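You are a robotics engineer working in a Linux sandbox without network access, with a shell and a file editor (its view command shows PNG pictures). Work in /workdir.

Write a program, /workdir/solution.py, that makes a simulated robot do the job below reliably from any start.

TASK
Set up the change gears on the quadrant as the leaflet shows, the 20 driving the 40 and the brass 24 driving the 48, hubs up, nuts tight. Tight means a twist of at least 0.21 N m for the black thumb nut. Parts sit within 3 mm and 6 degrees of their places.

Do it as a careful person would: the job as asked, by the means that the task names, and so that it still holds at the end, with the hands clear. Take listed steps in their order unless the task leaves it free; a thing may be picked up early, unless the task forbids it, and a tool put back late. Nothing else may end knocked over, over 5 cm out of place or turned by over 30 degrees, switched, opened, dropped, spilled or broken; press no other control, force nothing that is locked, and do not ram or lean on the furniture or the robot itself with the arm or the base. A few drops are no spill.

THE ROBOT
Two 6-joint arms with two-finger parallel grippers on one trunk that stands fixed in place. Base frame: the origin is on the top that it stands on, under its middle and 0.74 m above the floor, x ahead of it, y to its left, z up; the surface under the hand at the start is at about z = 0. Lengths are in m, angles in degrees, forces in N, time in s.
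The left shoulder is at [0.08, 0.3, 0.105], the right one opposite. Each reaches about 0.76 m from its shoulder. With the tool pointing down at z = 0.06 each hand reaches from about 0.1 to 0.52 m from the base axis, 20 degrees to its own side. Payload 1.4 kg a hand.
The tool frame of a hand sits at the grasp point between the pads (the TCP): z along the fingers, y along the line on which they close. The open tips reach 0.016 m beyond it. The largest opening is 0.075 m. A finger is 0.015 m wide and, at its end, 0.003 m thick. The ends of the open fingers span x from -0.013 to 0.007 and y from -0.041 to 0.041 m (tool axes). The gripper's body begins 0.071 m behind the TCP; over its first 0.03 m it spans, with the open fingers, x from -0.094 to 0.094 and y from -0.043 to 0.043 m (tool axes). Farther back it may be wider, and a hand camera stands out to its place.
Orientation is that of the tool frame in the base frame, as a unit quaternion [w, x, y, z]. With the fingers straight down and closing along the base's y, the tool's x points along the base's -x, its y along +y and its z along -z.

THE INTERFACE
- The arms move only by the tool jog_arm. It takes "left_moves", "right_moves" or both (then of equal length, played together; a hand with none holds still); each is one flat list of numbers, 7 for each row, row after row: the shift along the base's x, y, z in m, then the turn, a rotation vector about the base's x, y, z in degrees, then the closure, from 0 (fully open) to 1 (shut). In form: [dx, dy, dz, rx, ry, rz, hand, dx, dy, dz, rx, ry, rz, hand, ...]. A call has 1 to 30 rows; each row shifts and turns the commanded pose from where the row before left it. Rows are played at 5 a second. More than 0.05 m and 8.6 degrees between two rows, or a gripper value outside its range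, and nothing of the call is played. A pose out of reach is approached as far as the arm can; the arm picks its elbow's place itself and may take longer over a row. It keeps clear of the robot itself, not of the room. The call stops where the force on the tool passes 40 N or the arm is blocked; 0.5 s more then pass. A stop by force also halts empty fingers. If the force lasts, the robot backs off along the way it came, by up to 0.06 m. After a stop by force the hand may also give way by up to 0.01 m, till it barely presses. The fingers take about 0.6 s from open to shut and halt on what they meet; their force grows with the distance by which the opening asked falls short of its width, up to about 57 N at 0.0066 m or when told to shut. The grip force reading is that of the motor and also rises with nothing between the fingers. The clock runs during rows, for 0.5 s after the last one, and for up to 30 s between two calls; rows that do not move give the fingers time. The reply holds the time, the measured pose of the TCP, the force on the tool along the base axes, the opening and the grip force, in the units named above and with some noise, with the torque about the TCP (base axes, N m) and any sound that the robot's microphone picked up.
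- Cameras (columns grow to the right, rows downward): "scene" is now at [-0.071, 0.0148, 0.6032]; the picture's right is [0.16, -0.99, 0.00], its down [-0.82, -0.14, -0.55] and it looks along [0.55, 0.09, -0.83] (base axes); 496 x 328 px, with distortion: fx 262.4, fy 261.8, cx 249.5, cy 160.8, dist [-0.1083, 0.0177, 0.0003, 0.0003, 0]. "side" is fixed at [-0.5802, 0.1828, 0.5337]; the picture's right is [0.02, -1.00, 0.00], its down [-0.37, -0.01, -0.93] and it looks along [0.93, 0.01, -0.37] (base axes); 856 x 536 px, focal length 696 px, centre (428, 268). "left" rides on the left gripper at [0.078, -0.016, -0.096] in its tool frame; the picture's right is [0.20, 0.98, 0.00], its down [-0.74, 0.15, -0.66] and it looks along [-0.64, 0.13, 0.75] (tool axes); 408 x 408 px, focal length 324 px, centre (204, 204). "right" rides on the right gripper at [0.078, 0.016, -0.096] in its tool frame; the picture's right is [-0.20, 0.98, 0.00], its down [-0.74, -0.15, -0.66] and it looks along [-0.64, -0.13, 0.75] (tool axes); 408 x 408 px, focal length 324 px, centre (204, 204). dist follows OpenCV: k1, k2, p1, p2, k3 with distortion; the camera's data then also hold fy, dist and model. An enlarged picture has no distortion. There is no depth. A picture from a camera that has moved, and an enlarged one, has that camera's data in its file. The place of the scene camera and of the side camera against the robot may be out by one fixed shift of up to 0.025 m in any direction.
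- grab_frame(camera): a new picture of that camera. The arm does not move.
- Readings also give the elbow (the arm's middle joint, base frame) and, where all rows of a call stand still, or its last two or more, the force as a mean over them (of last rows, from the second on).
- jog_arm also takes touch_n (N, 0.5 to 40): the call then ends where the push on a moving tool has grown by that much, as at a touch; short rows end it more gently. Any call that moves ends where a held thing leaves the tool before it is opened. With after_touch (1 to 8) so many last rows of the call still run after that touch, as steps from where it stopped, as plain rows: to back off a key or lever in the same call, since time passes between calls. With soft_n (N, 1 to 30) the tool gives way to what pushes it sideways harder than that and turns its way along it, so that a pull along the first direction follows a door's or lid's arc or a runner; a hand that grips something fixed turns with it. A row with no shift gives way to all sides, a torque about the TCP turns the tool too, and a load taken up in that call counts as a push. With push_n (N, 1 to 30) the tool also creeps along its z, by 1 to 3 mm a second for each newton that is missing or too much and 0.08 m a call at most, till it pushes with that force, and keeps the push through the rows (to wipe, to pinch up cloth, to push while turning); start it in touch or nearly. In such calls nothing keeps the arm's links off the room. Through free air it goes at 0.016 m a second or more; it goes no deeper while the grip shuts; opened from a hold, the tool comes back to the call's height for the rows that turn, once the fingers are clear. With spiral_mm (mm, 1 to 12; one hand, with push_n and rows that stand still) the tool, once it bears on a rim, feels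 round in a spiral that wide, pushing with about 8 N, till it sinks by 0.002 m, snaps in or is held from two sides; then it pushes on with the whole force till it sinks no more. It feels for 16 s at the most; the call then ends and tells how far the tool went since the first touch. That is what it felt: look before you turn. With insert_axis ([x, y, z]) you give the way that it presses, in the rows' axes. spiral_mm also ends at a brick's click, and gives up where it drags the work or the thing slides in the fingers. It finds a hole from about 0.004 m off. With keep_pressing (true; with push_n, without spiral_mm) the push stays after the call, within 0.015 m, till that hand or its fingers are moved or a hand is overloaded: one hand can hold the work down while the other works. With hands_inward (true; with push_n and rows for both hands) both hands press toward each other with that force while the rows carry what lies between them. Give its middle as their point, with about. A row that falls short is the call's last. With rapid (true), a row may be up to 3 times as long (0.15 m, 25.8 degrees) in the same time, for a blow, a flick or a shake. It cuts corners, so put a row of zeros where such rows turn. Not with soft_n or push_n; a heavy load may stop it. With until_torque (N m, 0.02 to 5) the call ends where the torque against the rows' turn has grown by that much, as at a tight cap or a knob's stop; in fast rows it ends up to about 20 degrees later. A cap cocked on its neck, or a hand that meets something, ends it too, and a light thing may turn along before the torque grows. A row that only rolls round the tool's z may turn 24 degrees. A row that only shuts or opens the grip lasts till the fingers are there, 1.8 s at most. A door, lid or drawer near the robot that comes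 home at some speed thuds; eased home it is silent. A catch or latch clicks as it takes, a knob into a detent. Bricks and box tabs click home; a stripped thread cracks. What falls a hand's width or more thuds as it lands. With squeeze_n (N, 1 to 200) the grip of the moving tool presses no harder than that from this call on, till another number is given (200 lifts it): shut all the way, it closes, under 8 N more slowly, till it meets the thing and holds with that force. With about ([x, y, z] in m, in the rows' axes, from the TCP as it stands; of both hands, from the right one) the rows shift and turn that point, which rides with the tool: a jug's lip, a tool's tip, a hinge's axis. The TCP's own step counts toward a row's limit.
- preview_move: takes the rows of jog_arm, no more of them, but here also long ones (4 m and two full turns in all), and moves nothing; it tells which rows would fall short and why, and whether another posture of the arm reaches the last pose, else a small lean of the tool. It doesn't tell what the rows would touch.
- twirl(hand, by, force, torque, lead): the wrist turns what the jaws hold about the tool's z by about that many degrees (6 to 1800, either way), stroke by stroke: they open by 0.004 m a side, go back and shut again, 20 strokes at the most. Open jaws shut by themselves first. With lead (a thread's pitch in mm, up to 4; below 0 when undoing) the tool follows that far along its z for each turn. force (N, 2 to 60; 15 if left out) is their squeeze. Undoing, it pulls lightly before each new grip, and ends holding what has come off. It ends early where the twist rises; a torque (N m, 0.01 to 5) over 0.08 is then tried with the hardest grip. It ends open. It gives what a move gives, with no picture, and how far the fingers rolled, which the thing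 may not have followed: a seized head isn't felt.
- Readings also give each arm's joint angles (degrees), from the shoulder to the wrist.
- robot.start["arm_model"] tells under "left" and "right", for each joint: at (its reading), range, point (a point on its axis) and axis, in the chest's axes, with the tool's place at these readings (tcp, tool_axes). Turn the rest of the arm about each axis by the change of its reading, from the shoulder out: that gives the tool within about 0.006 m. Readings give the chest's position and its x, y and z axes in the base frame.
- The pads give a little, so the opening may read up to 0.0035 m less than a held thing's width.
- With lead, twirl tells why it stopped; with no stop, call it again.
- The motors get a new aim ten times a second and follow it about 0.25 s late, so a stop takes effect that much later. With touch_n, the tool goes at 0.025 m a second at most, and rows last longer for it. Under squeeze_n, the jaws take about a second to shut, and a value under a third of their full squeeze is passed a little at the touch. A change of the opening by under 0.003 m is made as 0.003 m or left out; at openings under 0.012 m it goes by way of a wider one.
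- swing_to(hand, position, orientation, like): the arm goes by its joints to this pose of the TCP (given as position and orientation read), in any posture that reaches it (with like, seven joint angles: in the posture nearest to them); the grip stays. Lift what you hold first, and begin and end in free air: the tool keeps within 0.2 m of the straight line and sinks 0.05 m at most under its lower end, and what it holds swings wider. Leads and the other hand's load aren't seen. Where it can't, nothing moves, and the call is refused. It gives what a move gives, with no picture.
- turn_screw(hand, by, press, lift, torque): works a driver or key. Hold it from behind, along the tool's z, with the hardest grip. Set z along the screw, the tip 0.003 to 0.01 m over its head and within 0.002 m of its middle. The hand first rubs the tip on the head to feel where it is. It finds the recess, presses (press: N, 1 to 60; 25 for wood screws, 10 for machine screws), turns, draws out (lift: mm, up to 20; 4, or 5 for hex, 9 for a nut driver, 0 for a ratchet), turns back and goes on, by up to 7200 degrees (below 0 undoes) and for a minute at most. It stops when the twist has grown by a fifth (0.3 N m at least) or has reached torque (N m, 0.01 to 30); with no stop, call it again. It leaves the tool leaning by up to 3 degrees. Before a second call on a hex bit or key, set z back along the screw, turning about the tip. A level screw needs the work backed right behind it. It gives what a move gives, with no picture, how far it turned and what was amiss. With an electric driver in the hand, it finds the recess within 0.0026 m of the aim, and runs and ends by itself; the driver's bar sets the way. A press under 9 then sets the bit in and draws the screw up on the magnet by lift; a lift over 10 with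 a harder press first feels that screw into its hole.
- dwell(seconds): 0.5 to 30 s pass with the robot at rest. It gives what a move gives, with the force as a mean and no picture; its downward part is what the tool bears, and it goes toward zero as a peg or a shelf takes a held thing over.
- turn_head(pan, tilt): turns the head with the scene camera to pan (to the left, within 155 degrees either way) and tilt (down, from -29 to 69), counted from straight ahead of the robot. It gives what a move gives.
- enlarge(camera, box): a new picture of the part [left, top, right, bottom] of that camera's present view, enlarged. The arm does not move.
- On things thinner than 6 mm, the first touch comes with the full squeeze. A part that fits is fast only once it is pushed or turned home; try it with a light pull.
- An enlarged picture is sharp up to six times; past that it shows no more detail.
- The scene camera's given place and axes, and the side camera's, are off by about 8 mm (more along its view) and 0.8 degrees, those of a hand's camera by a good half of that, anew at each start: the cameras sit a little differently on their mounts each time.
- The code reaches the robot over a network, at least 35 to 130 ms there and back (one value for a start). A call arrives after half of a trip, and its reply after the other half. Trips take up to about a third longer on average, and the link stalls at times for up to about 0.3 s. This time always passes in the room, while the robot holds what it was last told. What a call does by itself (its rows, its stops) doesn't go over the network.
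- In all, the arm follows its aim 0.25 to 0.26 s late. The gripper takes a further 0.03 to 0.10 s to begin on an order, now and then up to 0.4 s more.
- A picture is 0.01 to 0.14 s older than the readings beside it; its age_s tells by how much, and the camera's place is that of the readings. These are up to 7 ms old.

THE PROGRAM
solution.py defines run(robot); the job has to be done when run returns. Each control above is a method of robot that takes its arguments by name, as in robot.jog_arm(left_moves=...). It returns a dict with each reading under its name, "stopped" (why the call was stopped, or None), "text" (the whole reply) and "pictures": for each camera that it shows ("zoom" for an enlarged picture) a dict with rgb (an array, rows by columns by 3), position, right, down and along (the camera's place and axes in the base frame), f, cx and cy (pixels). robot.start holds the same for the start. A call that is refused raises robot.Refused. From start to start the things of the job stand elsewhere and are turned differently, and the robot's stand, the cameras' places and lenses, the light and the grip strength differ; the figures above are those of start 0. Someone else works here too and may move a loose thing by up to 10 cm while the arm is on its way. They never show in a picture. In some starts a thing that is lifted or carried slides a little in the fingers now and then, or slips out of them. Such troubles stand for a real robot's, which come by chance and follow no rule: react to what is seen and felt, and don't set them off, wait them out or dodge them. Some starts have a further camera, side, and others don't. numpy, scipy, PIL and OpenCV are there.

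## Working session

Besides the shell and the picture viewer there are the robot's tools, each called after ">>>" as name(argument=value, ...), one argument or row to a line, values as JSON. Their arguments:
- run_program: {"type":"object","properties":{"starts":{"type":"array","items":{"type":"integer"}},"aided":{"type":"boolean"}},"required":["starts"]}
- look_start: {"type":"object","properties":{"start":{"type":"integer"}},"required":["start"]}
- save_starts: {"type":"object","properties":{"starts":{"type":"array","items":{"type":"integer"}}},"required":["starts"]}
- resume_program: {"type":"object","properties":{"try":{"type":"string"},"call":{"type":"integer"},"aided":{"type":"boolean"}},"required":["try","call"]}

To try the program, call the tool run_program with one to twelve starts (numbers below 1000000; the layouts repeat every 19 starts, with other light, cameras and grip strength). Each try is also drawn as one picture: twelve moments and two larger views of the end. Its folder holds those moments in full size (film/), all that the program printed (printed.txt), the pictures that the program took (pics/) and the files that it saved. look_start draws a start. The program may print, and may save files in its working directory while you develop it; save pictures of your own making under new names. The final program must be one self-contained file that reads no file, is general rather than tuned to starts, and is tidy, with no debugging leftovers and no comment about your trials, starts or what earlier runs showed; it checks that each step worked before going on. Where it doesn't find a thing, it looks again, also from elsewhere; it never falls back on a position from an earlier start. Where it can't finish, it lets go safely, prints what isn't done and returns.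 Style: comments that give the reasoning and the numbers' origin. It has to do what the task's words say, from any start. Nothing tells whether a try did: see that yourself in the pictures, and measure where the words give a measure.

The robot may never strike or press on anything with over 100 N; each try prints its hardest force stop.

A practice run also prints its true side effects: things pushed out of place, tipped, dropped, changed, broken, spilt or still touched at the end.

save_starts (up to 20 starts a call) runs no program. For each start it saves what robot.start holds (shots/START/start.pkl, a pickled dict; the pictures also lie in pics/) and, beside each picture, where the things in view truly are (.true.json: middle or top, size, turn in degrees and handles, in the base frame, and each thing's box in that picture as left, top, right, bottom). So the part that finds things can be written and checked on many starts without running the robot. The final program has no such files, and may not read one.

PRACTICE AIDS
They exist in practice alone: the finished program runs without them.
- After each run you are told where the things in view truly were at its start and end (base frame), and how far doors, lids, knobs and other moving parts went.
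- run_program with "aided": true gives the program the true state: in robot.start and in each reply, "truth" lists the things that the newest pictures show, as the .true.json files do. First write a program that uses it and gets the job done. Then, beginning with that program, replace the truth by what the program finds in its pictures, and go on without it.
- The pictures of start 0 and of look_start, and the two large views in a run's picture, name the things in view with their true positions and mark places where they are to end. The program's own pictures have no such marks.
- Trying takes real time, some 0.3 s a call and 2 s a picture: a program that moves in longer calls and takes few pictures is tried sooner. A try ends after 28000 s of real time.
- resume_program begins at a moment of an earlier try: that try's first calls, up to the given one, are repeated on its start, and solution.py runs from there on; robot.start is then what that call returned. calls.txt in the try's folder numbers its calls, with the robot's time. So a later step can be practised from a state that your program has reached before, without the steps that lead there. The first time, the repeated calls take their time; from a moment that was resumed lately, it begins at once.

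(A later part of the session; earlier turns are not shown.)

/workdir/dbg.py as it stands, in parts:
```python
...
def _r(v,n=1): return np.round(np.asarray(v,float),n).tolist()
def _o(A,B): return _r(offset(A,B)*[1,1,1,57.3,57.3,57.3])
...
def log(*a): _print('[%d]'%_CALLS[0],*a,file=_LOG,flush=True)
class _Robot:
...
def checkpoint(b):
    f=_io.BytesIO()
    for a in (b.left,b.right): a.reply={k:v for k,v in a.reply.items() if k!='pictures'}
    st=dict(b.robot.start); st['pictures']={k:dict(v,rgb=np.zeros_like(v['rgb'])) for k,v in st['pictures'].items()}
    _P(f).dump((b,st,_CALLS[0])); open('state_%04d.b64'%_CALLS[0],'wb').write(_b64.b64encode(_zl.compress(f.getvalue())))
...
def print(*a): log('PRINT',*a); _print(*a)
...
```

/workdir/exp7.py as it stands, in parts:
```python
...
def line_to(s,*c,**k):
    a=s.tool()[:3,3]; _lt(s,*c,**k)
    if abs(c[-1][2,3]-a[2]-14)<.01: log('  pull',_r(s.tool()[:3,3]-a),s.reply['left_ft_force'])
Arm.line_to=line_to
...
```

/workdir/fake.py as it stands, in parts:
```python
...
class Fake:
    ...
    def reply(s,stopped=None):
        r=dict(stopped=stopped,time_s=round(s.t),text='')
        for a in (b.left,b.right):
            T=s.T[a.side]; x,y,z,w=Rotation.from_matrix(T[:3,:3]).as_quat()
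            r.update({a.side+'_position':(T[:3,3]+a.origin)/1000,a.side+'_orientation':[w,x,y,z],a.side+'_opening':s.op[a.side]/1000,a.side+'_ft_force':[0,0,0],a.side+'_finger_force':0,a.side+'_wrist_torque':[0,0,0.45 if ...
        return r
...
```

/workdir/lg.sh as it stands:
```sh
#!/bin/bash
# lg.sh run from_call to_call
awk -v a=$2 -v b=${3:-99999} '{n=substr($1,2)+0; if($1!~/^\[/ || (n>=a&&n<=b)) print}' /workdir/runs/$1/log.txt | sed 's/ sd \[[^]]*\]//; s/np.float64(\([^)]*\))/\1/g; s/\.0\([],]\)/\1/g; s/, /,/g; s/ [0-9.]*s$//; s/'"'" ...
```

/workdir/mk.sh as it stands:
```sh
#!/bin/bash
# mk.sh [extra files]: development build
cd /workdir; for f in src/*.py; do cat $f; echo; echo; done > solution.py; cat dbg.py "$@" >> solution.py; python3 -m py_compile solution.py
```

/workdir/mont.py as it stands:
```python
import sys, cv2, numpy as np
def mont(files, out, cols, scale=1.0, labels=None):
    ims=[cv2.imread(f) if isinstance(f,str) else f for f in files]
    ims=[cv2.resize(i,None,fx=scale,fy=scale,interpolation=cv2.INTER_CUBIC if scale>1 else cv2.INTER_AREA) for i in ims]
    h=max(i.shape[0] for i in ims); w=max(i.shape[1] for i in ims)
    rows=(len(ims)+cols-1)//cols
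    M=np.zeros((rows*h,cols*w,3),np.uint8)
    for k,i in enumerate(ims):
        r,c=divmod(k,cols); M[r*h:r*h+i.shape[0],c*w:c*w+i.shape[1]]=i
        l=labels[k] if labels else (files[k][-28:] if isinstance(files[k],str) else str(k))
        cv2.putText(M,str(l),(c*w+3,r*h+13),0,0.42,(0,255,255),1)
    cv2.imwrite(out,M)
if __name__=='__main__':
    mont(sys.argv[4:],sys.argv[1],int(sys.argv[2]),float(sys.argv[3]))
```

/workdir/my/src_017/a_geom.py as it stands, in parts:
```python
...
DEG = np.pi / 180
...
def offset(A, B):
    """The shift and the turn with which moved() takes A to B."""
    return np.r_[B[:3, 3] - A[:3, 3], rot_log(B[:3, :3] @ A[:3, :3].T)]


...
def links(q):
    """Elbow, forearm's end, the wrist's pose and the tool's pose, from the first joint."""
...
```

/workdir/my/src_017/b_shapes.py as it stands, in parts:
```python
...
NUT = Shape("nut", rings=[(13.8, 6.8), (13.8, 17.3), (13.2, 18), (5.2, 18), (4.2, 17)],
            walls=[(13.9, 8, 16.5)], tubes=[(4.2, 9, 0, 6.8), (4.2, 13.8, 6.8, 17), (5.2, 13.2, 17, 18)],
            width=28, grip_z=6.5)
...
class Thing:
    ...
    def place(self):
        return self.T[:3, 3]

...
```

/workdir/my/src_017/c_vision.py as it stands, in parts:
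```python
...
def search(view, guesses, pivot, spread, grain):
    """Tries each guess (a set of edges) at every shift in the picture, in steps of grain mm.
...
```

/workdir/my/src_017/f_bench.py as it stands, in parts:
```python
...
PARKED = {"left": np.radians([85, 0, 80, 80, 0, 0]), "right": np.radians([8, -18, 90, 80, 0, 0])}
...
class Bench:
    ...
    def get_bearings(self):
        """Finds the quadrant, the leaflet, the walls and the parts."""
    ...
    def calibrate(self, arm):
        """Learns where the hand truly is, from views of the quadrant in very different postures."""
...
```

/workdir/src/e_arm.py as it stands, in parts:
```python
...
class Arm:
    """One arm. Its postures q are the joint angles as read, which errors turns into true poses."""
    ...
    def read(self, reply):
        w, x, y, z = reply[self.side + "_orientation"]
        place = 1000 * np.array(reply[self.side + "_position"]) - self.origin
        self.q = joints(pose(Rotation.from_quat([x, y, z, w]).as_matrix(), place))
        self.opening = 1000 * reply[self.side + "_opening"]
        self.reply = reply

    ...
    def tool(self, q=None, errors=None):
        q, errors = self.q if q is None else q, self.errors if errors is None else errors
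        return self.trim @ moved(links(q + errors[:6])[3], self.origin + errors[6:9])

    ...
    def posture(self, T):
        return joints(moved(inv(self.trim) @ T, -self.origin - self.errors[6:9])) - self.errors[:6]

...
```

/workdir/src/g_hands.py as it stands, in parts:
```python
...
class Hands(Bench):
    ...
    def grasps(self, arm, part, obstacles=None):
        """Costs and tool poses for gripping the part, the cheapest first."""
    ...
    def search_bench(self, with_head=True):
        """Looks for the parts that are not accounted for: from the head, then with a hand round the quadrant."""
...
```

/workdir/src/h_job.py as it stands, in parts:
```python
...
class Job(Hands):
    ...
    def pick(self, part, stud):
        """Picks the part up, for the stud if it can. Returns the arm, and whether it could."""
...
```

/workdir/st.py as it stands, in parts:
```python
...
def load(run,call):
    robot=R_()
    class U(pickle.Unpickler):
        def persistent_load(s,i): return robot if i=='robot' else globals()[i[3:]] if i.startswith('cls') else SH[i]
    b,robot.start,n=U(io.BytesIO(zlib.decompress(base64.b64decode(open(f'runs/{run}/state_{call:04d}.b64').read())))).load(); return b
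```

View /workdir/my/m1.png

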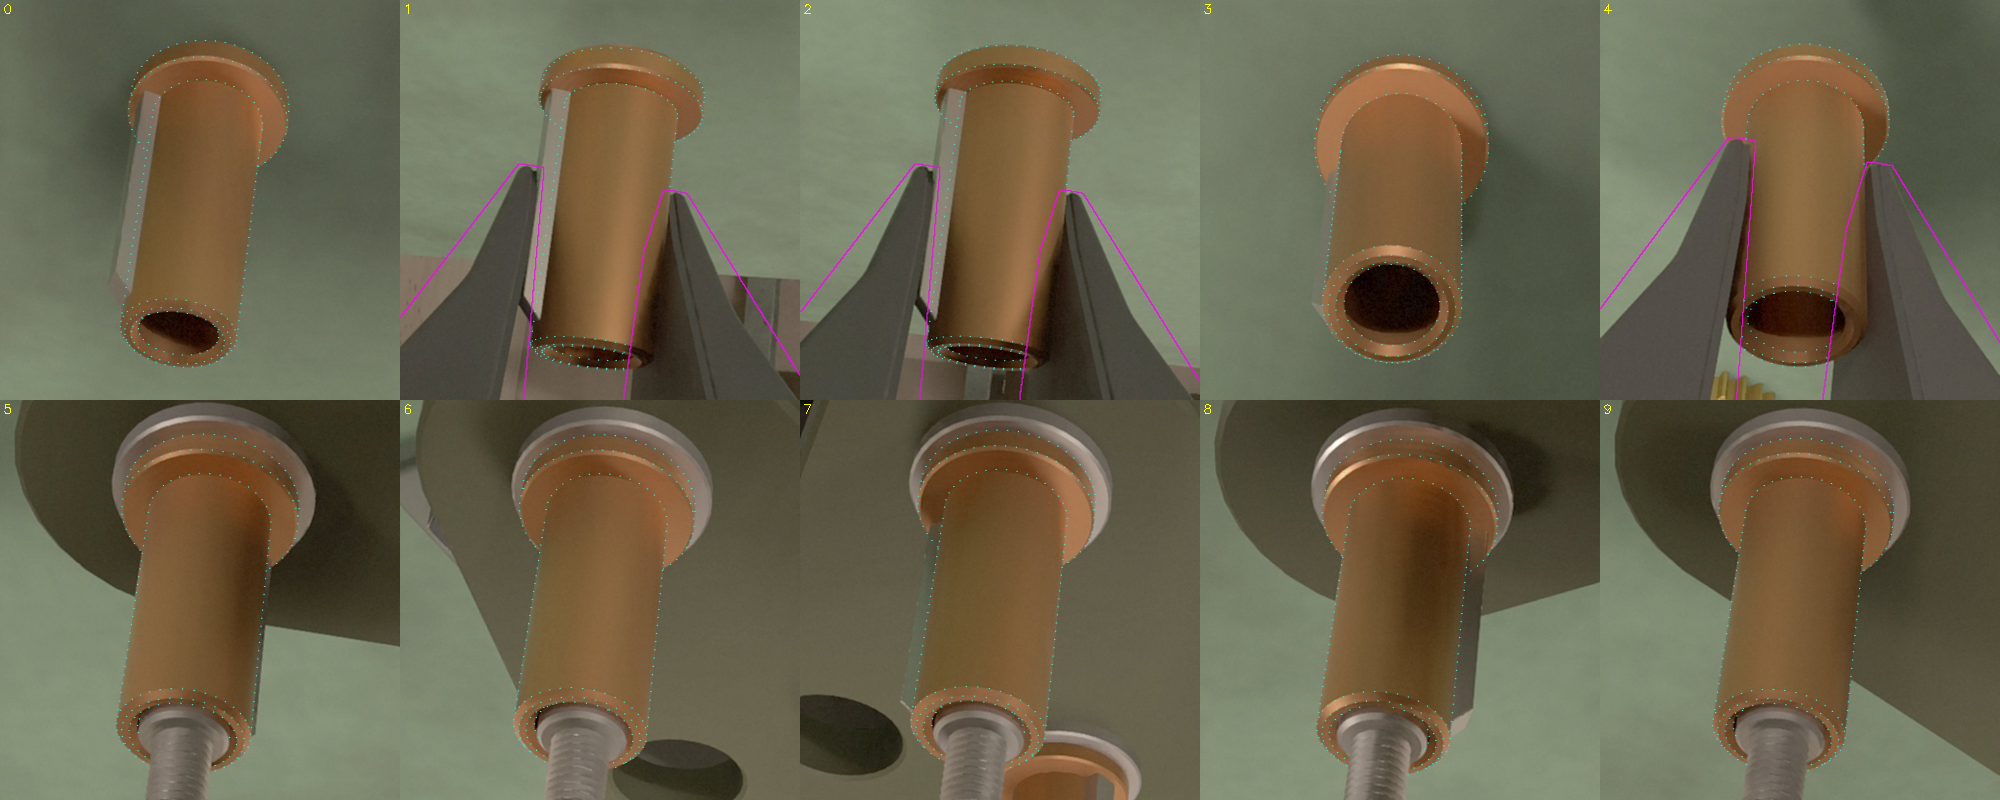

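```bash
cd /workdir; for s in 134 143 151; do echo "#### $s"; grep "PRINT" runs/020_start$s/log.txt | cut -c1-90; done; grep -h "tighten ->" runs/020_*/log.txt | cut -c1-60 | tr '\n' ';'
```

```text
#### 134
[285] PRINT Trouble: the 40-tooth gear is not where it was
[368] PRINT Trouble: the left arm stopped in row 1 (left hand): the held thing left the to
[639] PRINT Trouble: the nut is not where it was
[671] PRINT Trouble: the nut is not where it was
[703] PRINT Trouble: the nut is not where it was
[735] PRINT Trouble: the nut is not where it was
[767] PRINT Trouble: the nut is not where it was
[799] PRINT Trouble: the nut is not where it was
[831] PRINT Trouble: the nut is not where it was
[831] PRINT Stopped: 7 attempts at one step failed
[835] PRINT Not done: nut on stud A, nut on stud B, nut on stud C
#### 143
[43] PRINT Trouble: the bush is not where it was
[974] PRINT Trouble: the fingers did not get hold of the nut
[992] PRINT Trouble: the fingers did not get hold of the nut
[1010] PRINT Trouble: the fingers did not get hold of the nut
[1028] PRINT Trouble: the fingers did not get hold of the nut
[1046] PRINT Trouble: the fingers did not get hold of the nut
[1064] PRINT Trouble: the fingers did not get hold of the nut
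[1082] PRINT Trouble: the fingers did not get hold of the nut
[1082] PRINT Stopped: 7 attempts at one step failed
[1090] PRINT Not done: nut on stud C
#### 151
[209] PRINT Trouble: the bush is not where it was
[214] PRINT Trouble: the bush is not where it was
[329] PRINT Trouble: the left arm stopped in row 8 (left hand): the held thing left the to
[418] PRINT Trouble: the left arm stopped in row 24 (left hand): the held thing left the t
[862] PRINT Trouble: neither hand can get at the nut
[863] PRINT Trouble: neither hand can get at the nut
[864] PRINT Trouble: neither hand can get at the nut
[865] PRINT Trouble: neither hand can get at the nut
[866] PRINT Trouble: neither hand can get at the nut
[867] PRINT Trouble: neither hand can get at the nut
[868] PRINT Trouble: neither hand can get at the nut
[868] PRINT Stopped: 7 attempts at one step failed
[872] PRINT Not done: nut on stud B, nut on stud C
[840] tighten -> (np.True_, 0.44, 'friction', 0.07);[958] tighten -> (np.True_, 0.4, 'friction', 0.07);[1162] tighten -> (np.True_, 0.38, 'friction', 0.07);[847] tighten -> (np.True_, 0.33, 'friction', 0.04);[999] tighten -> (np.True_, 0.37, 'friction', 0.05);[1185] tighten -> (np.True_, 0.35, 'friction', 0.04);[795] tighten -> (np.True_, 0.33, 'friction', 0.04);[924] tighten -> (np.True_, 0.34, 'friction', 0.05);[1047] tighten -> (np.True_, 0.35, 'friction', 0.05);[831] tighten -> (np.True_, 0.37, 'friction', 0.05);[951] tighten -> (np.True_, 0.37, 'friction', 0.06);[868] tighten -> (np.True_, 0.35, 'friction', 0.05);[994] tighten -> (np.True_, 0.38, 'friction', 0.06);[1135] tighten -> (np.True_, 0.4, 'friction', 0.06);[856] tighten -> (np.True_, 0.38, 'friction', 0.06);
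```

```bash
cd /workdir; W=260 ./lg.sh 020_start134 625 675; echo; W=200 ./lg.sh 020_start143 951 992
```

```text
[626] press_down -> (depth 22.6 left 4.3,[286.9,81.6,82.3],[0.1,0.2,3.2])
[628] mount -> done
[631]   v129 plate share 0.38 [0,-0.4,-0.4,-0.1,0,-0] rng 0.0
[632]   v130 washer share 0.25 [0.4,0.1,1.2,0.1,0.2,-0] rng 2.7
[634]   v131 plate share 0.39 [-1.3,-0.5,0.3,0.2,0.2,-0] rng -0.0
[635]   v132 washer share 0.61 [0.1,0.1,1,-0.1,-0.3,-0] rng 1.4
[635] inspect -> (C,1,[150,149.8,148.3,45.1])
[635] ===== nut A t 1213.1
[635] plan -> (nut,[410.8,195.5,0],0,False,left,direct,True,q,[-17,27,94,54,-6,-61],pitch,8)
[639] take_stock -> [(nut,16,-132.0),(nut,155,-208.0),(32-,648,260.0)]
[639] examine TROUBLE the nut is not where it was
[639] PRINT Trouble: the nut is not where it was
[639] free_hand (left,[404.5,186.9,83.1],None,42.3)
[640] free_hand -> left
[661] take_stock -> [(nut,16,-132.0),(nut,155,-208.0),(32-,648,260.0)]
[665] take_stock -> [(nut,16,-132.0),(nut,155,-208.0),(32-,648,260.0)]
[667] take_stock -> [(nut,16,-132.0),(nut,155,-208.0),(32-,648,260.0),(nut,411,196.0)]
[667] ===== nut A t 1271.5
[667] plan -> (nut,[410.7,195.8,0],0,False,left,direct,True,q,[-16,26,95,53,-6,-61],pitch,8)
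[671] take_stock -> [(nut,16,-132.0),(nut,155,-208.0),(32-,648,260.0)]
[671] examine TROUBLE the nut is not where it was
[671] PRINT Trouble: the nut is not where it was
[671] free_hand (left,[405.1,190.3,82.8],None,42.5)
[672] free_hand -> left

[951] tighten -> (np.True_,0.37,friction,0.06)
[956]   v144 plate share 0.47 [0.2,0,0.1,-0.1,0,-0] rng 0.0
[957]   v145 nut share 0.62 [-0.3,0.1,0,0,-0.1,0] rng -3.3
[957] inspect -> (B,0.2,[150.1,148.7,149.7,120,0])
[957] ===== nut C t 1966.2
[957] plan -> (nut,[110.7,-157.7,0],0,False,left,direct,True,q,[-85,44,66,60,-3,-43],pitch,8)
[963]   v146 nut share 0.55 [-3.5,2.6,4.8,-0.2,-0.1,-0] rng -2.8
[963] examine -> (trim,[1.8,0.9,-6.9])
[963] plan -> (nut,[110.7,-157.7,0],0,False,left,direct,True,q,[-85,44,65,61,-3,-44],pitch,8)
[974] take TROUBLE the fingers did not get hold of the nut
[974] PRINT Trouble: the fingers did not get hold of the nut
[974] free_hand (left,[107.7,-156.4,84.1],None,41.6)
[975] free_hand -> left
[975] free_hand (right,[315,-287.8,248.1],None,44.2)
[976] free_hand -> right
[977] ===== nut C t 2001.9
[977] plan -> (nut,[110.7,-157.7,0],0,False,left,direct,True,q,[-85,44,65,61,-3,-44],pitch,8)
[981]   v147 nut share 0.60 [-1.2,0.5,2,-0.4,0,0] rng -1.0
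[981] examine -> (trim,[2.4,0.3,-9.2])
[981] plan -> (nut,[110.7,-157.7,0],0,False,left,direct,True,q,[-85,44,65,62,-3,-44],pitch,8)
[992] take TROUBLE the fingers did not get hold of the nut
[992] PRINT Trouble: the fingers did not get hold of the nut
[992] free_hand (left,[107,-157.1,85.7],None,42.2)
```

```bash
cd /workdir; ls runs/020_start143 | grep -v "^v\|^state" ; sed -n '964,976p' runs/020_start143/calls.txt | cut -c1-260; ls runs/020_start134/pics | tail -30 | tr '\n' ' '; ls runs/020_start134 | grep "^v13"
```

```text
calls.txt
film
film.png
log.txt
pics
printed.txt
solution.py
964 1985.5 s jog_arm
965 1986.2 s jog_arm
966 1987.0 s jog_arm
967 1990.0 s jog_arm
968 1990.7 s jog_arm
969 1991.5 s jog_arm
970 1992.3 s jog_arm
971 1993.0 s jog_arm
972 1995.8 s jog_arm
973 1997.3 s jog_arm
974 2000.5 s jog_arm
975 2001.9 s jog_arm
976 2003.3 s jog_arm
870_zoom.json 870_zoom.png 871_zoom.json 871_zoom.png 872_zoom.json 872_zoom.png 873_zoom.json 873_zoom.png 874_zoom.json 874_zoom.png 875_zoom.json 875_zoom.png 876_zoom.json 876_zoom.png 877_zoom.json 877_zoom.png 878_zoom.json 878_zoom.png 879_zoom.json 879_zoom.png 880_zoom.json 880_zoom.png 881_zoom.json 881_zoom.png 886_left.json 886_left.png 888_left.json 888_left.png 892_left.json 892_left.png v130_washer.jpg
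v131_plate.jpg
v132_washer.jpg
v133_stock.jpg
v134_stock.jpg
v135_stock.jpg
v136_stock.jpg
v137_stock.jpg
v138_stock.jpg
v139_stock.jpg
```

```bash
cd /workdir; ls runs/020_start143/pics | tail -8 | tr '\n' ' '; python3 - <<'E'
import cv2,glob
from mont import mont
fs=['runs/020_start134/v133_stock.jpg','runs/020_start134/v136_stock.jpg']+glob.glob('runs/020_start143/v14[67]_*')+sorted(glob.glob('runs/020_start143/pics/*left.png'),key=lambda f:int(f.split('/')[-1].split('_')[0]))[-2:]
mont([cv2.resize(cv2.imread(f),(560,560)) for f in fs],'my/m1.png',3)
E
```

```text
914_zoom.json 914_zoom.png 915_zoom.json 915_zoom.png 932_zoom.json 932_zoom.png 933_zoom.json 933_zoom.png 
```

View /workdir/my/m1.png

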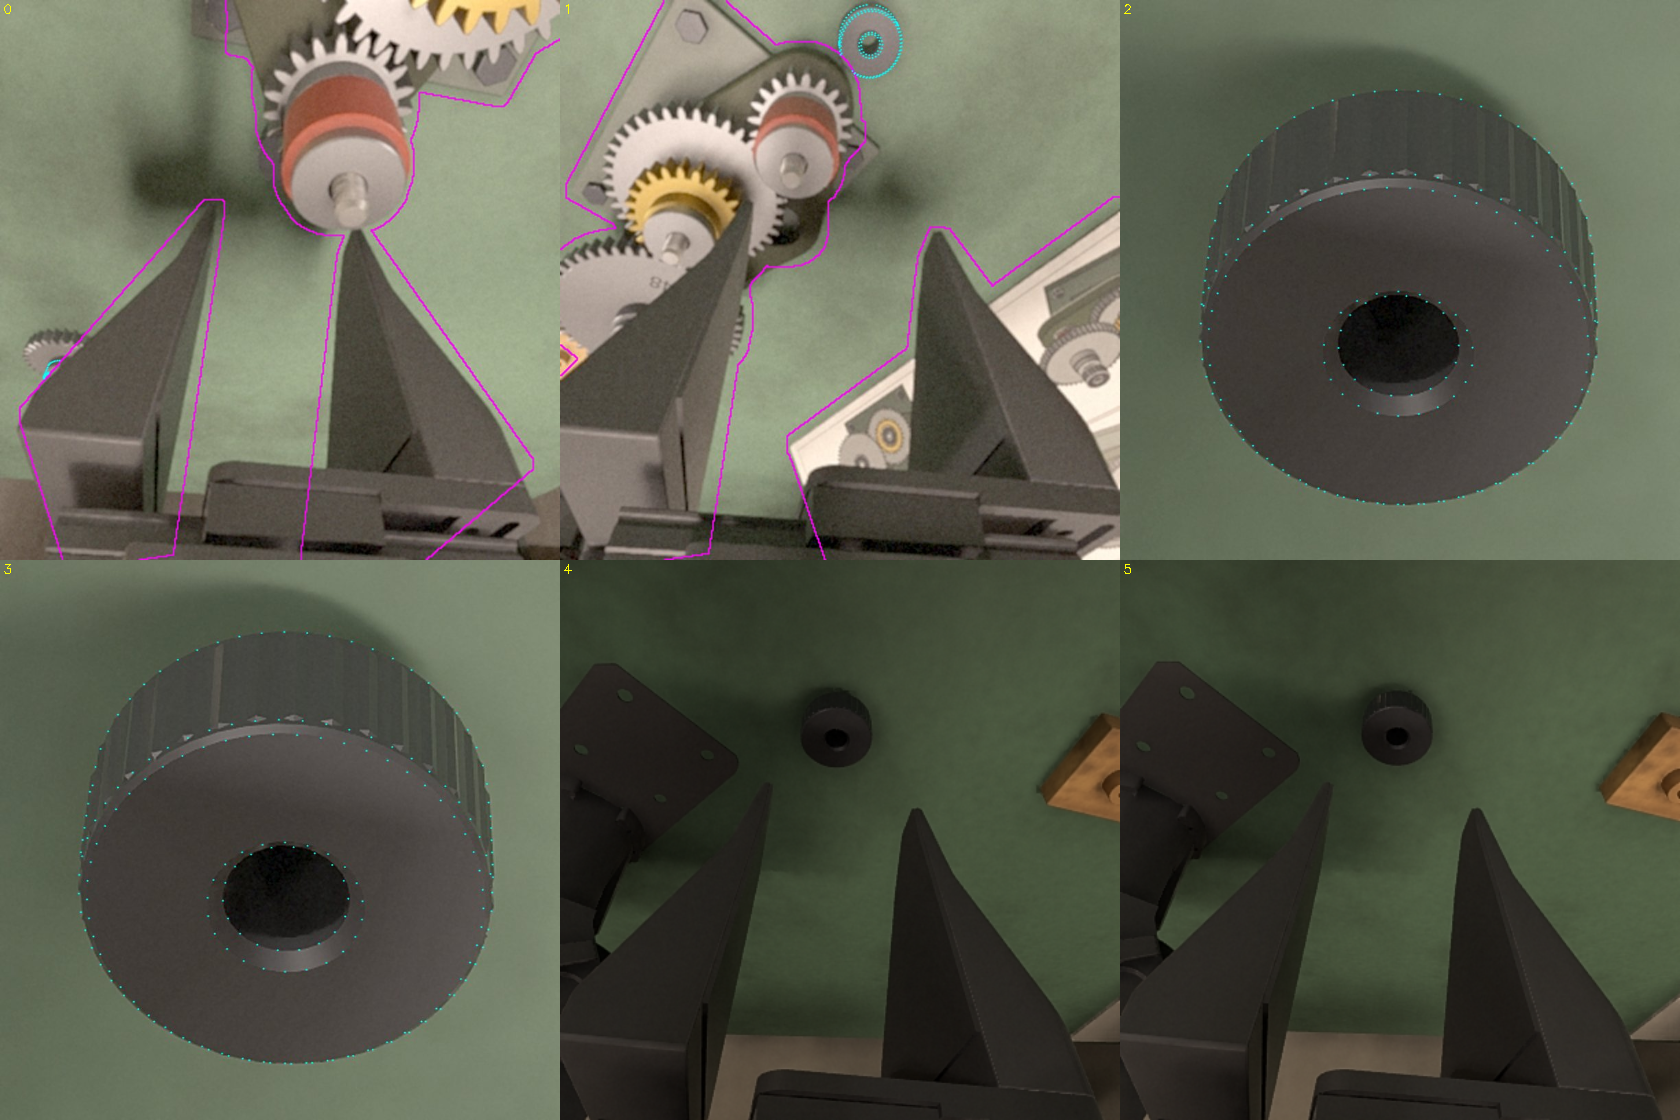

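```bash
cd /workdir; W=200 ./lg.sh 020_start143 993 1090 | grep "trim\|nut share"; W=400 ./lg.sh 020_start143 0 45 | grep calibrate; ls runs/020_start143/state* | tail -8 | tr '\n' ' '; python3 - <<'E'
import re,glob,numpy as np,collections
D=collections.defaultdict(list)
for f in glob.glob('runs/020_*/log.txt'):
    L=open(f).read().split('\n')
    for i,l in enumerate(L):
        m=re.search(r'v\d+ (\S+) share (\S+) .* rng (\S+)',l)
        if m and float(m[2])>.4:
            nx=' '.join(L[i+1:i+3]); kind='examine' if 'examine' in L[i+1] or ('key' in L[i+1] and 'examine' in L[i+2]) else 'take' if 'take ->' in L[i+1] else 'inspect' if 'inspect' in L[i+1] else 'other'
            D[m[1],kind].append(float(m[3]))
            if kind=='examine': D[m[1],'trimz'].append(float(re.search(r"trim', \[(.*?)\]",nx)[1].split(',')[2]))
for k in sorted(D): print(k,len(D[k]),np.round([np.mean(D[k]),np.std(D[k]),min(D[k]),max(D[k])],1))
E
```

```text
[999]   v148 nut share 0.60 [-0.1,0.2,0.3,-0.5,0.1,0] rng -0.2
[999] examine -> (trim,[2.6,0,-9.4])
[1017]   v149 nut share 0.61 [0.1,-0.2,0.5,-0.5,-0,0] rng -0.1
[1017] examine -> (trim,[2.4,0.1,-9.9])
[1035]   v150 nut share 0.62 [-0,-0.5,-0.2,-0.6,-0,0] rng 0.2
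[1035] examine -> (trim,[2.2,0.1,-9.5])
[1053]   v151 nut share 0.59 [0,0,0.3,-0.5,-0.1,0] rng -0.1
[1053] examine -> (trim,[2.4,0.2,-9.8])
[1071]   v152 nut share 0.58 [-0.3,-0,0.3,-0.6,-0,0] rng -0.2
[1071] examine -> (trim,[2.6,0.3,-10.1])
[40] calibrate -> (left,[-0,-0.5,0.7,3.7,-1.8,2.6],[20.7,-10.7,-2.2,1.5,-0.3,1.3],[0.19,0.43,-0.12],resid,[[1.3,0.2,-0.2,-0,0,-0],[-0.4,-0.2,-0,0,-0,0],[0.1,0.6,0.5,0.2,0.2,-0],[-0.1,-0.2,0.3,0,0.1,0],[-0.4,-0.7,-0.5,-0.2,-0.2,-0]])
runs/020_start143/state_0837.b64 runs/020_start143/state_0957.b64 runs/020_start143/state_0977.b64 runs/020_start143/state_0995.b64 runs/020_start143/state_1013.b64 runs/020_start143/state_1031.b64 runs/020_start143/state_1049.b64 runs/020_start143/state_1067.b64 ('20-tooth', 'examine') 15 [-1.1  0.6 -2.  -0.2]
('20-tooth', 'other') 31 [-0.5  0.7 -2.3  0.5]
('20-tooth', 'take') 9 [-0.2  0.5 -1.   0.7]
('20-tooth', 'trimz') 15 [-2.8  1.  -4.4 -0.9]
('24-tooth', 'examine') 11 [-0.7  0.4 -1.2 -0. ]
('24-tooth', 'inspect') 6 [-1.1  0.6 -1.6  0.3]
('24-tooth', 'other') 9 [-0.3  0.3 -0.9 -0. ]
('24-tooth', 'take') 8 [-0.1  0.2 -0.5  0.2]
('24-tooth', 'trimz') 11 [-2.8  0.8 -4.5 -1.7]
('40-tooth', 'examine') 14 [-0.2  0.2 -0.5 -0. ]
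('40-tooth', 'other') 30 [-0.3  0.6 -1.6  0.6]
('40-tooth', 'take') 9 [ 0.   0.1 -0.1  0.2]
('40-tooth', 'trimz') 14 [-2.3  1.6 -6.4 -0.6]
('48-tooth', 'examine') 16 [-0.1  0.1 -0.3 -0. ]
('48-tooth', 'inspect') 6 [-0.1  0.5 -0.8  0.4]
('48-tooth', 'other') 17 [-0.   0.  -0.1  0.1]
('48-tooth', 'take') 8 [-0.   0.1 -0.2  0.2]
('48-tooth', 'trimz') 16 [-4.6  1.  -6.1 -1.4]
('bush', 'examine') 54 [-0.1  0.1 -0.3  0.1]
('bush', 'other') 557 [ 0.7  0.5 -0.5  3.2]
('bush', 'take') 32 [-0.   0.2 -0.5  0.3]
('bush', 'trimz') 54 [-1.5  0.8 -3.7 -0. ]
('fingers', 'other') 79 [0. 0. 0. 0.]
('nut', 'examine') 23 [-1.6  1.  -3.   0.2]
('nut', 'inspect') 30 [-2.7  0.5 -3.6 -1.9]
('nut', 'other') 19 [-0.7  0.4 -2.  -0. ]
('nut', 'take') 18 [-1.2  0.4 -2.3 -0.4]
('nut', 'trimz') 23 [ -6.1   3.  -10.1  -1.2]
('plate', 'other') 590 [ 0.   0.4 -4.4  5.3]
('spacer', 'examine') 25 [-0.6  0.5 -1.4  0.2]
('spacer', 'inspect') 7 [0.8 0.6 0.2 2. ]
('spacer', 'other') 33 [-0.1  0.5 -0.9  1.3]
('spacer', 'take') 18 [-0.4  0.4 -1.4  0.1]
('spacer', 'trimz') 25 [ -4.5   2.5 -10.6   1.7]
('washer', 'examine') 21 [-0.8  0.5 -1.6  0.2]
('washer', 'inspect') 21 [ 0.5  0.5 -0.8  1.4]
('washer', 'other') 21 [-0.4  0.4 -1.6  0.6]
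('washer', 'take') 21 [-0.7  0.5 -2.  -0. ]
('washer', 'trimz') 21 [-3.8  1.2 -6.6 -2. ]
```

```bash
cd /workdir; cat > exp8.py <<'E'
def run(robot):
    robot=_Robot(robot); b=Job(robot)
    try:
        b.get_bearings(); b.calibrate(b.left); b.search_bench(False); checkpoint(b)
        nut=min([p for p in b.loose if p.shape is NUT],key=lambda p:p.place[1])
        _play=Arm.play
        def play(s,postures,**o):
            _play(s,postures,**o); log('play',len(postures),'miss',_o(s.tool(),s.tool(postures[-1])),'dq',_r((postures[-1]-s.q)/DEG),'at',_r(s.tool()[:3,3]),s.opening,s.reply['left_ft_force'],s.reply['text'].split('\n')[0][:250])
        Arm.play=play
        _take=Job.take
        def take(s,arm,part,T,st):
            A,B=links(arm.q)[3],links(arm.posture(T))[3]
            r=robot.preview_move(left_moves=np.r_[offset(A,B)*np.repeat([.001,1/DEG],3),arm.closure].tolist()); log('PREVIEW',{k:v for k,v in r.items() if k!='pictures'})
            _take(s,arm,part,T,st)
        Job.take=take
        b.pick(nut,'C')
    except Exception: log(_tb.format_exc())
E
./mk.sh exp8.py
```

```text
(no output)
```

>>> run_program(
  starts=[143],
)

```text
start 143: the program ran to its end; ended at 107 s after 58 calls; force stops 0; side effects: gt nut1 is still touched; picture: runs/021_start143/film.png
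truly, at the start (base frame, m): keyed bush middle [0.54, 0.357, 0.022], turned -145.0 degrees; gear washer middle [0.289, -0.026, 0.023], turned -148.0 degrees; keyed bush middle [0.333, 0.297, 0.022], turned -54.0 degrees; gear washer middle [0.248, -0.051, 0.023], turned -148.0 degrees; keyed bush middle [0.626, 0.245, 0.022], turned 66.0 degrees; gear washer middle [0.208, -0.077, 0.023], turned -148.0 degrees; twenty tooth gear middle [0.275, 0.396, 0.01], turned -99.0 degrees; forty tooth gear middle [0.697, 0.443, 0.01], turned 5.0 degrees; twenty-four tooth gear middle [0.411, 0.437, 0.01], turned -133.0 degrees; forty-eight tooth gear middle [0.456, 0.055, 0.01], turned -56.0 degrees; red gear spacer middle [0.289, -0.216, 0.01], turned -13.0 degrees; red gear spacer middle [0.376, -0.086, 0.01], turned -40.0 degrees; black thumb nut middle [0.228, 0.044, 0.009], turned 96.0 degrees; black thumb nut middle [0.104, -0.152, 0.009], turned 165.0 degrees; black thumb nut middle [0.136, -0.056, 0.009], turned 140.0 degrees; peg strip middle [0.248, -0.051, 0.012], turned -148.0 degrees
truly, at the end (base frame, m): keyed bush middle [0.54, 0.357, 0.022], turned -145.0 degrees; gear washer middle [0.289, -0.026, 0.023], turned -148.0 degrees; keyed bush middle [0.38, 0.34, 0.022], turned -54.0 degrees; gear washer middle [0.248, -0.051, 0.023], turned -148.0 degrees; keyed bush middle [0.626, 0.245, 0.022], turned 66.0 degrees; gear washer middle [0.208, -0.077, 0.023], turned -148.0 degrees; twenty tooth gear middle [0.275, 0.396, 0.01], turned -99.0 degrees; forty tooth gear middle [0.697, 0.443, 0.01], turned 5.0 degrees; twenty-four tooth gear middle [0.411, 0.437, 0.01], turned -133.0 degrees; forty-eight tooth gear middle [0.456, 0.055, 0.01], turned -56.0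 degrees; red gear spacer middle [0.289, -0.216, 0.01], turned -13.0 degrees; red gear spacer middle [0.376, -0.086, 0.01], turned -40.0 degrees; black thumb nut middle [0.228, 0.044, 0.009], turned 96.0 degrees; black thumb nut middle [0.103, -0.153, 0.069], turned 165.0 degrees; black thumb nut middle [0.136, -0.056, 0.009], turned 140.0 degrees; peg strip middle [0.248, -0.051, 0.012], turned -148.0 degrees
```

```bash
cd /workdir; W=420 ./lg.sh 021_start143 40
```

```text
[40]   v9 plate share 0.76 [0.7,1.5,0.3,0.1,0.3,0.3] rng 0.0
[40] calibrate -> (left,[0.2,-0.5,1.1,3.4,-1.8,2.8],[20.7,-11.4,-0.6,1.5,-0.4,1.3],[0.19,0.45,-0.15],resid,[[1,0.4,-0.3,-0.1,-0,-0.1],[-0.4,-0.1,0,0.1,0,0.1],[0.2,0.4,0.6,0.2,0.1,-0],[0.1,-0.3,0.2,-0,0,0.1],[-0.6,-0.9,-0.9,-0.2,-0.3,-0]])
[40] plan -> (nut,[111,-158.4,0],0,False,left,direct,True,q,[-86,36,80,44,4,5],pitch,16)
[41] play 3 miss [-0.1,0,0.1,0,-0.1,-0] dq [-0.1,-0.1,0.1,-0.1,-0.1,-0] at [320.6,171.1,174.4] 42.0 [-1.2,0.4,-0.6] time_s: 77.1
[42] play 30 miss [-0.8,-1.5,-0.6,-0.4,-0.3,-0.4] dq [-0.3,-0.3,0.5,-0.8,-0.1,0.2] at [234.8,-55.8,124.1] 42.0 [0.1,1.1,-0.8] time_s: 83.7
[43] play 19 miss [-0.9,1.1,-1.3,0.2,-0.1,0.1] dq [-0.1,-0.1,0.4,-0.1,-0.1,-0.2] at [112.8,-144.7,83.4] 42.0 [0,2.4,-0.7] time_s: 88.0
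[45]   v10 nut share 0.50 [0.1,4.7,3.7,-0.3,0,0] rng -2.4
[45] examine -> (trim,[0.5,-0.7,-6.7])
[45] plan -> (nut,[111,-158.4,0],0,False,left,direct,True,q,[-86,36,79,46,4,5],pitch,16)
[46] PREVIEW {stopped: None,text: "left hand would fall short: row 1 (row 1: the arm would meet the robots body; short by 0.004 m and 0.0 degrees; no clear posture reaches the last pose from here; it does with the tool turned by [0,14,-5] degrees about the base axes)",left hand would fall short: "row 1 (row 1: the arm would meet the robots body; short by 0.004 m and 0.0 degrees; no clear posture reaches the last pose
[47] play 6 miss [0.5,1.3,-1.4,0.4,-0,0.4] dq [0.1,0.1,0.1,0.1,-0.1,-0.3] at [110.7,-155.6,46.5] 42.0 [0.3,0.3,-0.2] time_s: 90.6
[48] play 1 miss [-0.2,-1.4,2.7,-0.6,-0.1,0.3] dq [-0.1,-0.4,0,-0.3,-0.1,-0.3] at [111.3,-153.2,42.7] 42.0 [-0.5,2.8,-0.8] time_s: 91.3
[49] play 1 miss [0.5,0.5,2,-0,-0.2,-0.1] dq [-0,-0.2,-0.1,0.3,-0.2,0.1] at [110.7,-154.6,42.7] 42.0 [-0.2,-1.9,0] time_s: 92.1
[50] play 12 miss [1,1,-7.4,0.3,-0.1,0.1] dq [0.1,0.4,1,-1.2,-0.1,0] at [110.2,-155.3,27.5] 42.0 [-0.6,0.9,0.4] time_s: 95.0
[51] play 1 miss [0.8,1,-7,0.4,-0.1,0.1] dq [0.1,0.5,0.8,-0.9,-0.1,0] at [110.2,-155.3,27.5] 42.0 [-0.2,-0.1,0.1] time_s: 95.8
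[52] play 1 miss [0.8,0.8,-5.8,0.2,-0.1,0.1] dq [0.1,0.3,0.8,-0.9,-0.1,0] at [110.2,-155.3,27.4] 42.0 [-0.1,0.6,0.4] time_s: 96.6
[53] play 1 miss [0.8,0.8,-5.8,0.1,-0.2,0.1] dq [0,0.2,1,-1.1,-0.2,0] at [110.2,-155.3,27.4] 42.0 [0,0,0.8] time_s: 97.3
[54] play 1 miss [0.8,0.8,-5.8,0.2,-0.2,0.1] dq [0,0.2,0.9,-1,-0.2,0] at [110.2,-155.3,27.4] 42.0 [-0.1,0.2,1.3] time_s: 98.1
[55] play 3 miss [-0.5,-0.5,2.4,0,0.3,-0.2] dq [0.1,0,-0.6,0.6,0.4,0.2] at [110.7,-154.7,25] 27.2 [0.1,-0.4,1.1] time_s: 100.0
[56] play 9 miss [0.2,-2.9,8.5,-0.9,0,-0.1] dq [0,-0.5,-1.1,0.7,0.1,0.1] at [111,-151.5,31.6] 27.2 [0.3,-0.5,-1.3] time_s: 102.4
[57] play 17 miss [0.6,1.5,-3.2,-0,0.1,0.1] dq [0.1,-0.5,1.5,-1.1,0,-0.1] at [110.7,-155.8,85.4] 27.2 [-0.1,0.3,-1.2] time_s: 106.5
[58]   v11 nut share 0.71 [0.5,-0.2,-0.4,-0.1,-0.8,0.1] rng -1.4
[58] take -> (opening,27.2,held,[4,-0.2,24.7],tilt,15.4)
```

```bash
cd /workdir; cat st.py; ls runs/020_start151/state* | tail -3 | tr '\n' ' '; W=200 ./lg.sh 020_start151 856 863
```

```text
from lib import *
import io,base64,zlib
class R_: pass
def load(run,call):
    robot=R_()
    class U(pickle.Unpickler):
        def persistent_load(s,i): return robot if i=='robot' else globals()[i[3:]] if i.startswith('cls') else SH[i]
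    b,robot.start,n=U(io.BytesIO(zlib.decompress(base64.b64decode(open(f'runs/{run}/state_{call:04d}.b64').read())))).load(); return b
runs/020_start151/state_0866.b64 runs/020_start151/state_0867.b64 runs/020_start151/state_0868.b64 [856] tighten -> (np.True_,0.38,friction,0.06)
[861]   v170 plate share 0.39 [-0.3,-0.7,0.2,0.2,-0.2,-0.2] rng -0.0
[862]   v171 nut share 0.56 [-0.2,0.2,-0.3,-0.1,-0.2,0] rng -2.2
[862] inspect -> (A,0.4,[179.9,-178.3,-180,74.8,0])
[862] ===== nut B t 1711.7
[862] plan -> None
[862] drag TROUBLE neither hand can get at the nut
[862] PRINT Trouble: neither hand can get at the nut
[862] free_hand (left,[317.3,258.4,130.5],None,75.0)
[863] free_hand -> left
[863] ===== nut B t 1714.3
[863] plan -> None
[863] drag TROUBLE neither hand can get at the nut
[863] PRINT Trouble: neither hand can get at the nut
[863] free_hand (left,[317.3,258.4,130.5],None,75.0)
```

```bash
cd /workdir; for s in 136 140 141 145; do grep "PRINT Trouble" runs/020_start$s/log.txt | cut -c1-200 | sed "s/^/$s /"; done
```

```text
136 [990] PRINT Trouble: the right hand's camera did not find the quadrant
136 [1024] PRINT Trouble: something is in the way on the table
140 [479] PRINT Trouble: the fingers did not get hold of the 48-tooth gear
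140 [489] PRINT Trouble: the 48-tooth gear is not where it was
140 [539] PRINT Trouble: row 1 steps farther than a row can; nothing moved
141 [142] PRINT Trouble: the bush is not seen in the hand
141 [228] PRINT Trouble: the fingers did not get hold of the 20-tooth gear
145 [231] PRINT Trouble: the 20-tooth gear is not where it was
145 [546] PRINT Trouble: the left arm stopped in row 8 (left hand): the held thing left the tool; the commanded pose is now the measured one
```

```bash
cd /workdir; W=230 ./lg.sh 020_start136 964 1060 | grep -v "stroke\|fingers share"; echo; W=200 ./lg.sh 020_start140 455 545
```

```text
[964]   v172 nut share 0.59 [-0.2,0.1,0.1,0.2,0.3,0] rng -2.5
[964] inspect -> (B,0.5,[163.5,165.8,163.4,45.1,0])
[964] ===== nut C t 2018.7
[964] plan -> (nut,[88.8,-25.8,0],0,False,right,direct,False,q,[69,-13,147,17,-35,-46],pitch,44)
[973]   v173 plate share 0.38 [2.5,-13.1,12.2,2,-2.3,-2.2] rng -0.0
[976]   v174 plate share 0.34 [1.2,-1.6,2.2,-0.6,-1.1,-0.2] rng -0.0
[979]   v175 plate share 0.32 [1.7,-1.1,4,-0.5,-1.4,-0] rng 0.0
[983]   v176 plate share 0.33 [2,-1.3,-2,0.3,0.1,-0.3] rng 0.0
[987]   v177 plate share 0.33 [-0.4,-0.6,-2.1,0.3,1,-0.3] rng 0.0
[990]   v178 plate share 0.33 [-2.4,-0.1,-0.8,0.3,0.8,0.1] rng 0.0
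[990] calibrate TROUBLE the right hands camera did not find the quadrant
[990] PRINT Trouble: the right hands camera did not find the quadrant
[990] free_hand (left,[93.9,587.6,227.5],None,74.89999999999999)
[991] free_hand -> left
[991] free_hand (right,[413.6,86.1,122.1],None,74.89999999999999)
[992] free_hand -> right
[994] ===== nut C t 2093.9
[994] plan -> (nut,[88.8,-25.8,0],0,False,right,direct,False,q,[76,-11,140,35,-32,-65],pitch,35)
[1000]   v179 nut share 0.53 [5.8,-4.7,-4,-0.3,0.6,0] rng -1.5
[1000] examine -> (trim,[-0.4,4.8,-1.5])
[1000] plan -> (nut,[88.8,-25.8,0],0,False,right,direct,False,q,[76,-12,141,36,-32,-66],pitch,35)
[1009]   v180 nut share 0.58 [0.8,0.4,0.1,-0.4,-0.4,0.8] rng -1.0
[1009] take -> (opening,27.3,held,[8.5,0.4,18.6],tilt,34.4)
[1009] relay (right,nut)
[1011]   v181 nut share 0.70 [0.3,0,-0.3,-0,0.2,0.1] rng -0.7
[1023] press_down -> (depth 57.0 left 24.6,[119.7,-47,11.1],[0.6,-1.1,-1.5])
[1024] put_down TROUBLE something is in the way on the table
[1024] relay TROUBLE something is in the way on the table
[1024] PRINT Trouble: something is in the way on the table
[1024] free_hand (left,[92.2,587.8,223],None,74.89999999999999)
[1025] free_hand -> left
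[1025] free_hand (right,[121.1,-47.1,82],nut,27.3)
[1028]   v182 nut share 0.60 [0.1,0,-0.2,0.1,0,-0.1] rng -0.4
[1044] press_down -> (depth 57.0 left 9.2,[238.3,-64.6,-1.9],[0.4,1.9,-0.2])
[1046] put_down -> ([238.3,-64.6,-0],-100)
[1046] free_hand -> right
[1048] ===== nut C t 2172.7
[1048] plan -> (nut,[238.3,-64.6,-0],-100,False,left,direct,True,q,[-68,36,80,51,1,-1],pitch,8)
[1055]   v183 nut share 0.53 [-1.8,2.8,3.7,-0.6,-0.2,0] rng -2.3
[1055] examine -> (trim,[0,0,-7.9])
[1055] plan -> (nut,[239.4,-68.9,-0],-100,False,left,direct,True,q,[-68,36,77,54,1,-1],pitch,8)

[455] mount -> done
[458]   v86 plate share 0.44 [0.9,-0.6,-0.9,0.2,-0.6,0.1] rng 0.1
[459]   v87 24-tooth share 0.61 [-0.3,-0.4,1,-0.1,0.2,-0.3] rng -1.4
[459] inspect -> (B,1,[76.5,74.6,76.1])
[459] ===== 48-tooth gear C t 852.2
[462]   v88 plate share 0.49 [-1.6,-1.4,0.8,-0.5,-0.1,-0.2] rng 0.0
[463]   v89 spacer share 0.69 [0.6,0,-0,0.3,0.3,0] rng -0.2
[463]   v90 bush share 0.63 [0.2,-0.2,0,-0.1,0.2,0] rng 0.7
[463]   key 81.2 best 81 0.62 rival 0.31 az -9
[463] inspect -> (C,-0,[81.2,81.2])
[463] plan -> (48-tooth gear,[393.1,-11.5,0],0,False,left,direct,True,q,[-46,47,60,65,-2,-3],pitch,8)
[468]   v91 48-tooth share 0.59 [-2.3,1.1,3.3,-0.5,-0.1,0.6] rng -0.2
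[468]   key -119.4 best -119 0.52 rival 0.14 az 94
[468] examine -> (trim,[0.8,1.2,-4.7])
[468] plan -> (48-tooth gear,[393.1,-11.5,0],-119,True,left,direct,False,q,[-46,47,59,67,-2,-3],pitch,8)
[479] take TROUBLE the fingers did not get hold of the 48-tooth gear
[479] PRINT Trouble: the fingers did not get hold of the 48-tooth gear
[479] free_hand (left,[385.7,-16.5,86.4],None,45.0)
[480] free_hand -> left
[480] ===== 48-tooth gear C t 897.0
[484]   v92 plate share 0.50 [0.4,0.3,0.6,-0.4,-0.1,0.1] rng -0.0
[485]   v93 spacer share 0.67 [0.6,0,0,0.3,0.2,-0] rng -0.4
[485]   v94 bush share 0.64 [0.2,-0.1,-0,-0.1,0.3,0] rng 0.6
[485]   key 81.2 best 81 0.61 rival 0.31 az -8
[485] inspect -> (C,0,[81.2,81.2])
[485] plan -> (48-tooth gear,[393.1,-11.5,0],-119,True,left,direct,True,q,[-44,45,63,70,-9,-71],pitch,8)
[489] take_stock -> [(was,194,25.0),(was,216,68.0),(was,237,111.0),(nut,210,-246.0),(nut,298,-165.0),(32-,746,325.0),(nut,312,269.0)]
[489] examine TROUBLE the 48-tooth gear is not where it was
[489] PRINT Trouble: the 48-tooth gear is not where it was
[489] free_hand (left,[387.6,-15.5,87.6],None,45.0)
[490] free_hand -> left
[512] take_stock -> [(was,194,25.0),(was,216,68.0),(was,237,111.0),(48-,343,-48.0),(nut,298,-165.0),(nut,211,-247.0),(nut,311,269.0),(32-,746,325.0)]
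[512] ===== 48-tooth gear C t 946.3
[517]   v97 plate share 0.51 [-0.4,-1.2,0.8,-0.4,-0.1,-0.2] rng 0.0
[518]   v98 spacer share 0.68 [0.5,0,0,0.3,0.3,-0] rng -0.3
[518]   v99 bush share 0.63 [0.2,-0.2,-0,-0.1,0.2,0] rng 0.7
[518]   key 81.2 best 81 0.61 rival 0.32 az -9
[518] inspect -> (C,0,[81.2,81.2])
[518] plan -> (48-tooth gear,[342.9,-48.3,0],0,False,left,direct,True,q,[-54,46,62,65,-1,6],pitch,8)
[523]   v100 48-tooth share 0.62 [-2,2.1,4.1,-0.7,0.2,-1.1] rng -0.3
[523]   key -121.1 best -121 0.45 rival 0.18 az 112
[523] examine -> (trim,[2.4,1.9,-5.7])
[523] plan -> (48-tooth gear,[342.9,-48.3,0],-121,True,left,direct,True,q,[-56,45,63,70,5,64],pitch,8)
[526]   v101 48-tooth share 0.66 [0.5,0.3,0.1,-0.7,0.2,0.1] rng -0.0
[526]   key -121.0 best -121 0.44 rival 0.16 az 167
[526] examine -> (trim,[2.6,1.9,-6.1])
[526] plan -> (48-tooth gear,[342.9,-48.3,0],-121,True,left,direct,True,q,[-56,45,63,70,5,64],pitch,8)
[537]   v102 48-tooth share 0.65 [0.5,0,-0.3,-0,-0.8,-0] rng -0.1
[537] take -> (opening,30.2,held,[2.7,0,25.5],tilt,7.3)
[537] mount (48-tooth gear,C)
[539] PRINT Trouble: row 1 steps farther than a row can; nothing moved
[539] free_hand (left,[342.7,43.2,155.3],48-tooth gear,30.200000000000003)
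[542]   v103 48-tooth share 0.65 [-0.1,-0,0.1,0,-0.2,0.1] rng 0.0
```

```bash
cd /workdir; cat lib.py | head -30; python3 - <<'E'
from st import *
b=load('020_start151',862)
for p in b.loose: print(p.shape.name,p.place.round())
nut=min([p for p in b.loose if p.shape is NUT],key=lambda p:abs(p.place[1]-225))
print(b.left.errors[6:9],b.right.origin,len(b.right.sights))
print([round(c,1) for c,T in b.grasps(b.right,nut)][:9])
b.left.q=PARKED['left']
print([(round(c,1),(b.right.posture(T)/DEG).round().tolist()) for c,T in b.grasps(b.right,nut)][:9])
b.right.origin=b.right.origin+b.left.errors[6:9]
print([(round(c,1),(b.right.posture(T)/DEG).round().tolist()) for c,T in b.grasps(b.right,nut)][:9])
E
```

```text
import glob,pickle,time,json,os
exec(''.join(open(f).read() for f in sorted(glob.glob('/workdir/src/[a-z]_*.py'))))
from mont import mont

K={'keyed bush':BUSH,'red gear spacer':SPACER,'gear washer':WASHER,'black thumb nut':NUT,'forty tooth gear':GEAR_40,'forty-eight tooth gear':GEAR_48,'twenty-four tooth gear':GEAR_24,'twenty tooth gear':GEAR_20,'thirty-two tooth gear':GEAR_32}
def campose(p): return pose(Rotation.from_matrix(np.array([p['right'],p['down'],p['along']]).T).as_matrix(),1000*np.array(p['position']))
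def bright(rgb): return (255*(rgb[:,:,::-1]/255.)**.6).astype(np.uint8)
def draw(v,things,im=None,col=(255,255,0)):
    im=bright(v.rgb) if im is None else im
    u,n=v.project(visible_edges(things,v.eye))
    for p in u[v.shows(u)]: cv2.circle(im,tuple((p*16).astype(int)),10,col,-1,cv2.LINE_AA,4)
    return im
SH={s.name:s for s in list(globals().values()) if isinstance(s,Shape)}
def views(run):
    for n,call,rgb,f,c,VT,cov,things,T,sigma,res in pickle.load(open(f'runs/{run}/views.pkl','rb')):
        if n==0: continue
        v=View(dict(rgb=rgb,f=f,cx=c[0]+.5,cy=c[1]+.5),VT); v.covered=cov
        yield n,v,[Thing(SH[a],b,c) for a,b,c in things],T,sigma,res
def o6(A,B): return (offset(A,B)*[1,1,1,57.3,57.3,57.3]).round(1).tolist()
nut [ 228. -277.    0.]
32-tooth gear [629. 327.   0.]
nut [ 95. 243.   0.]
[-20.22810783  11.62412527  -1.40171993] [  60.  -300.   105.1] 0
[]
[(np.float64(8.5), [83.0, 37.0, 88.0, 13.0, -16.0, -18.0]), (np.float64(8.8), [78.0, 46.0, 69.0, 37.0, -36.0, -49.0]), (np.float64(9.0), [86.0, 32.0, 100.0, -2.0, -0.0, -0.0]), (np.float64(9.0), [84.0, 33.0, 99.0, -1.0, -9.0, -8.0]), (np.float64(9.4), [77.0, 44.0, 76.0, 28.0, -41.0, -48.0])]
[(np.float64(8.5), [80.0, 34.0, 92.0, 12.0, -16.0, -18.0]), (np.float64(8.9), [76.0, 44.0, 73.0, 36.0, -36.0, -49.0]), (np.float64(9.0), [84.0, 30.0, 103.0, -3.0, -0.0, -0.0]), (np.float64(9.0), [82.0, 31.0, 102.0, -2.0, -9.0, -8.0])]
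```

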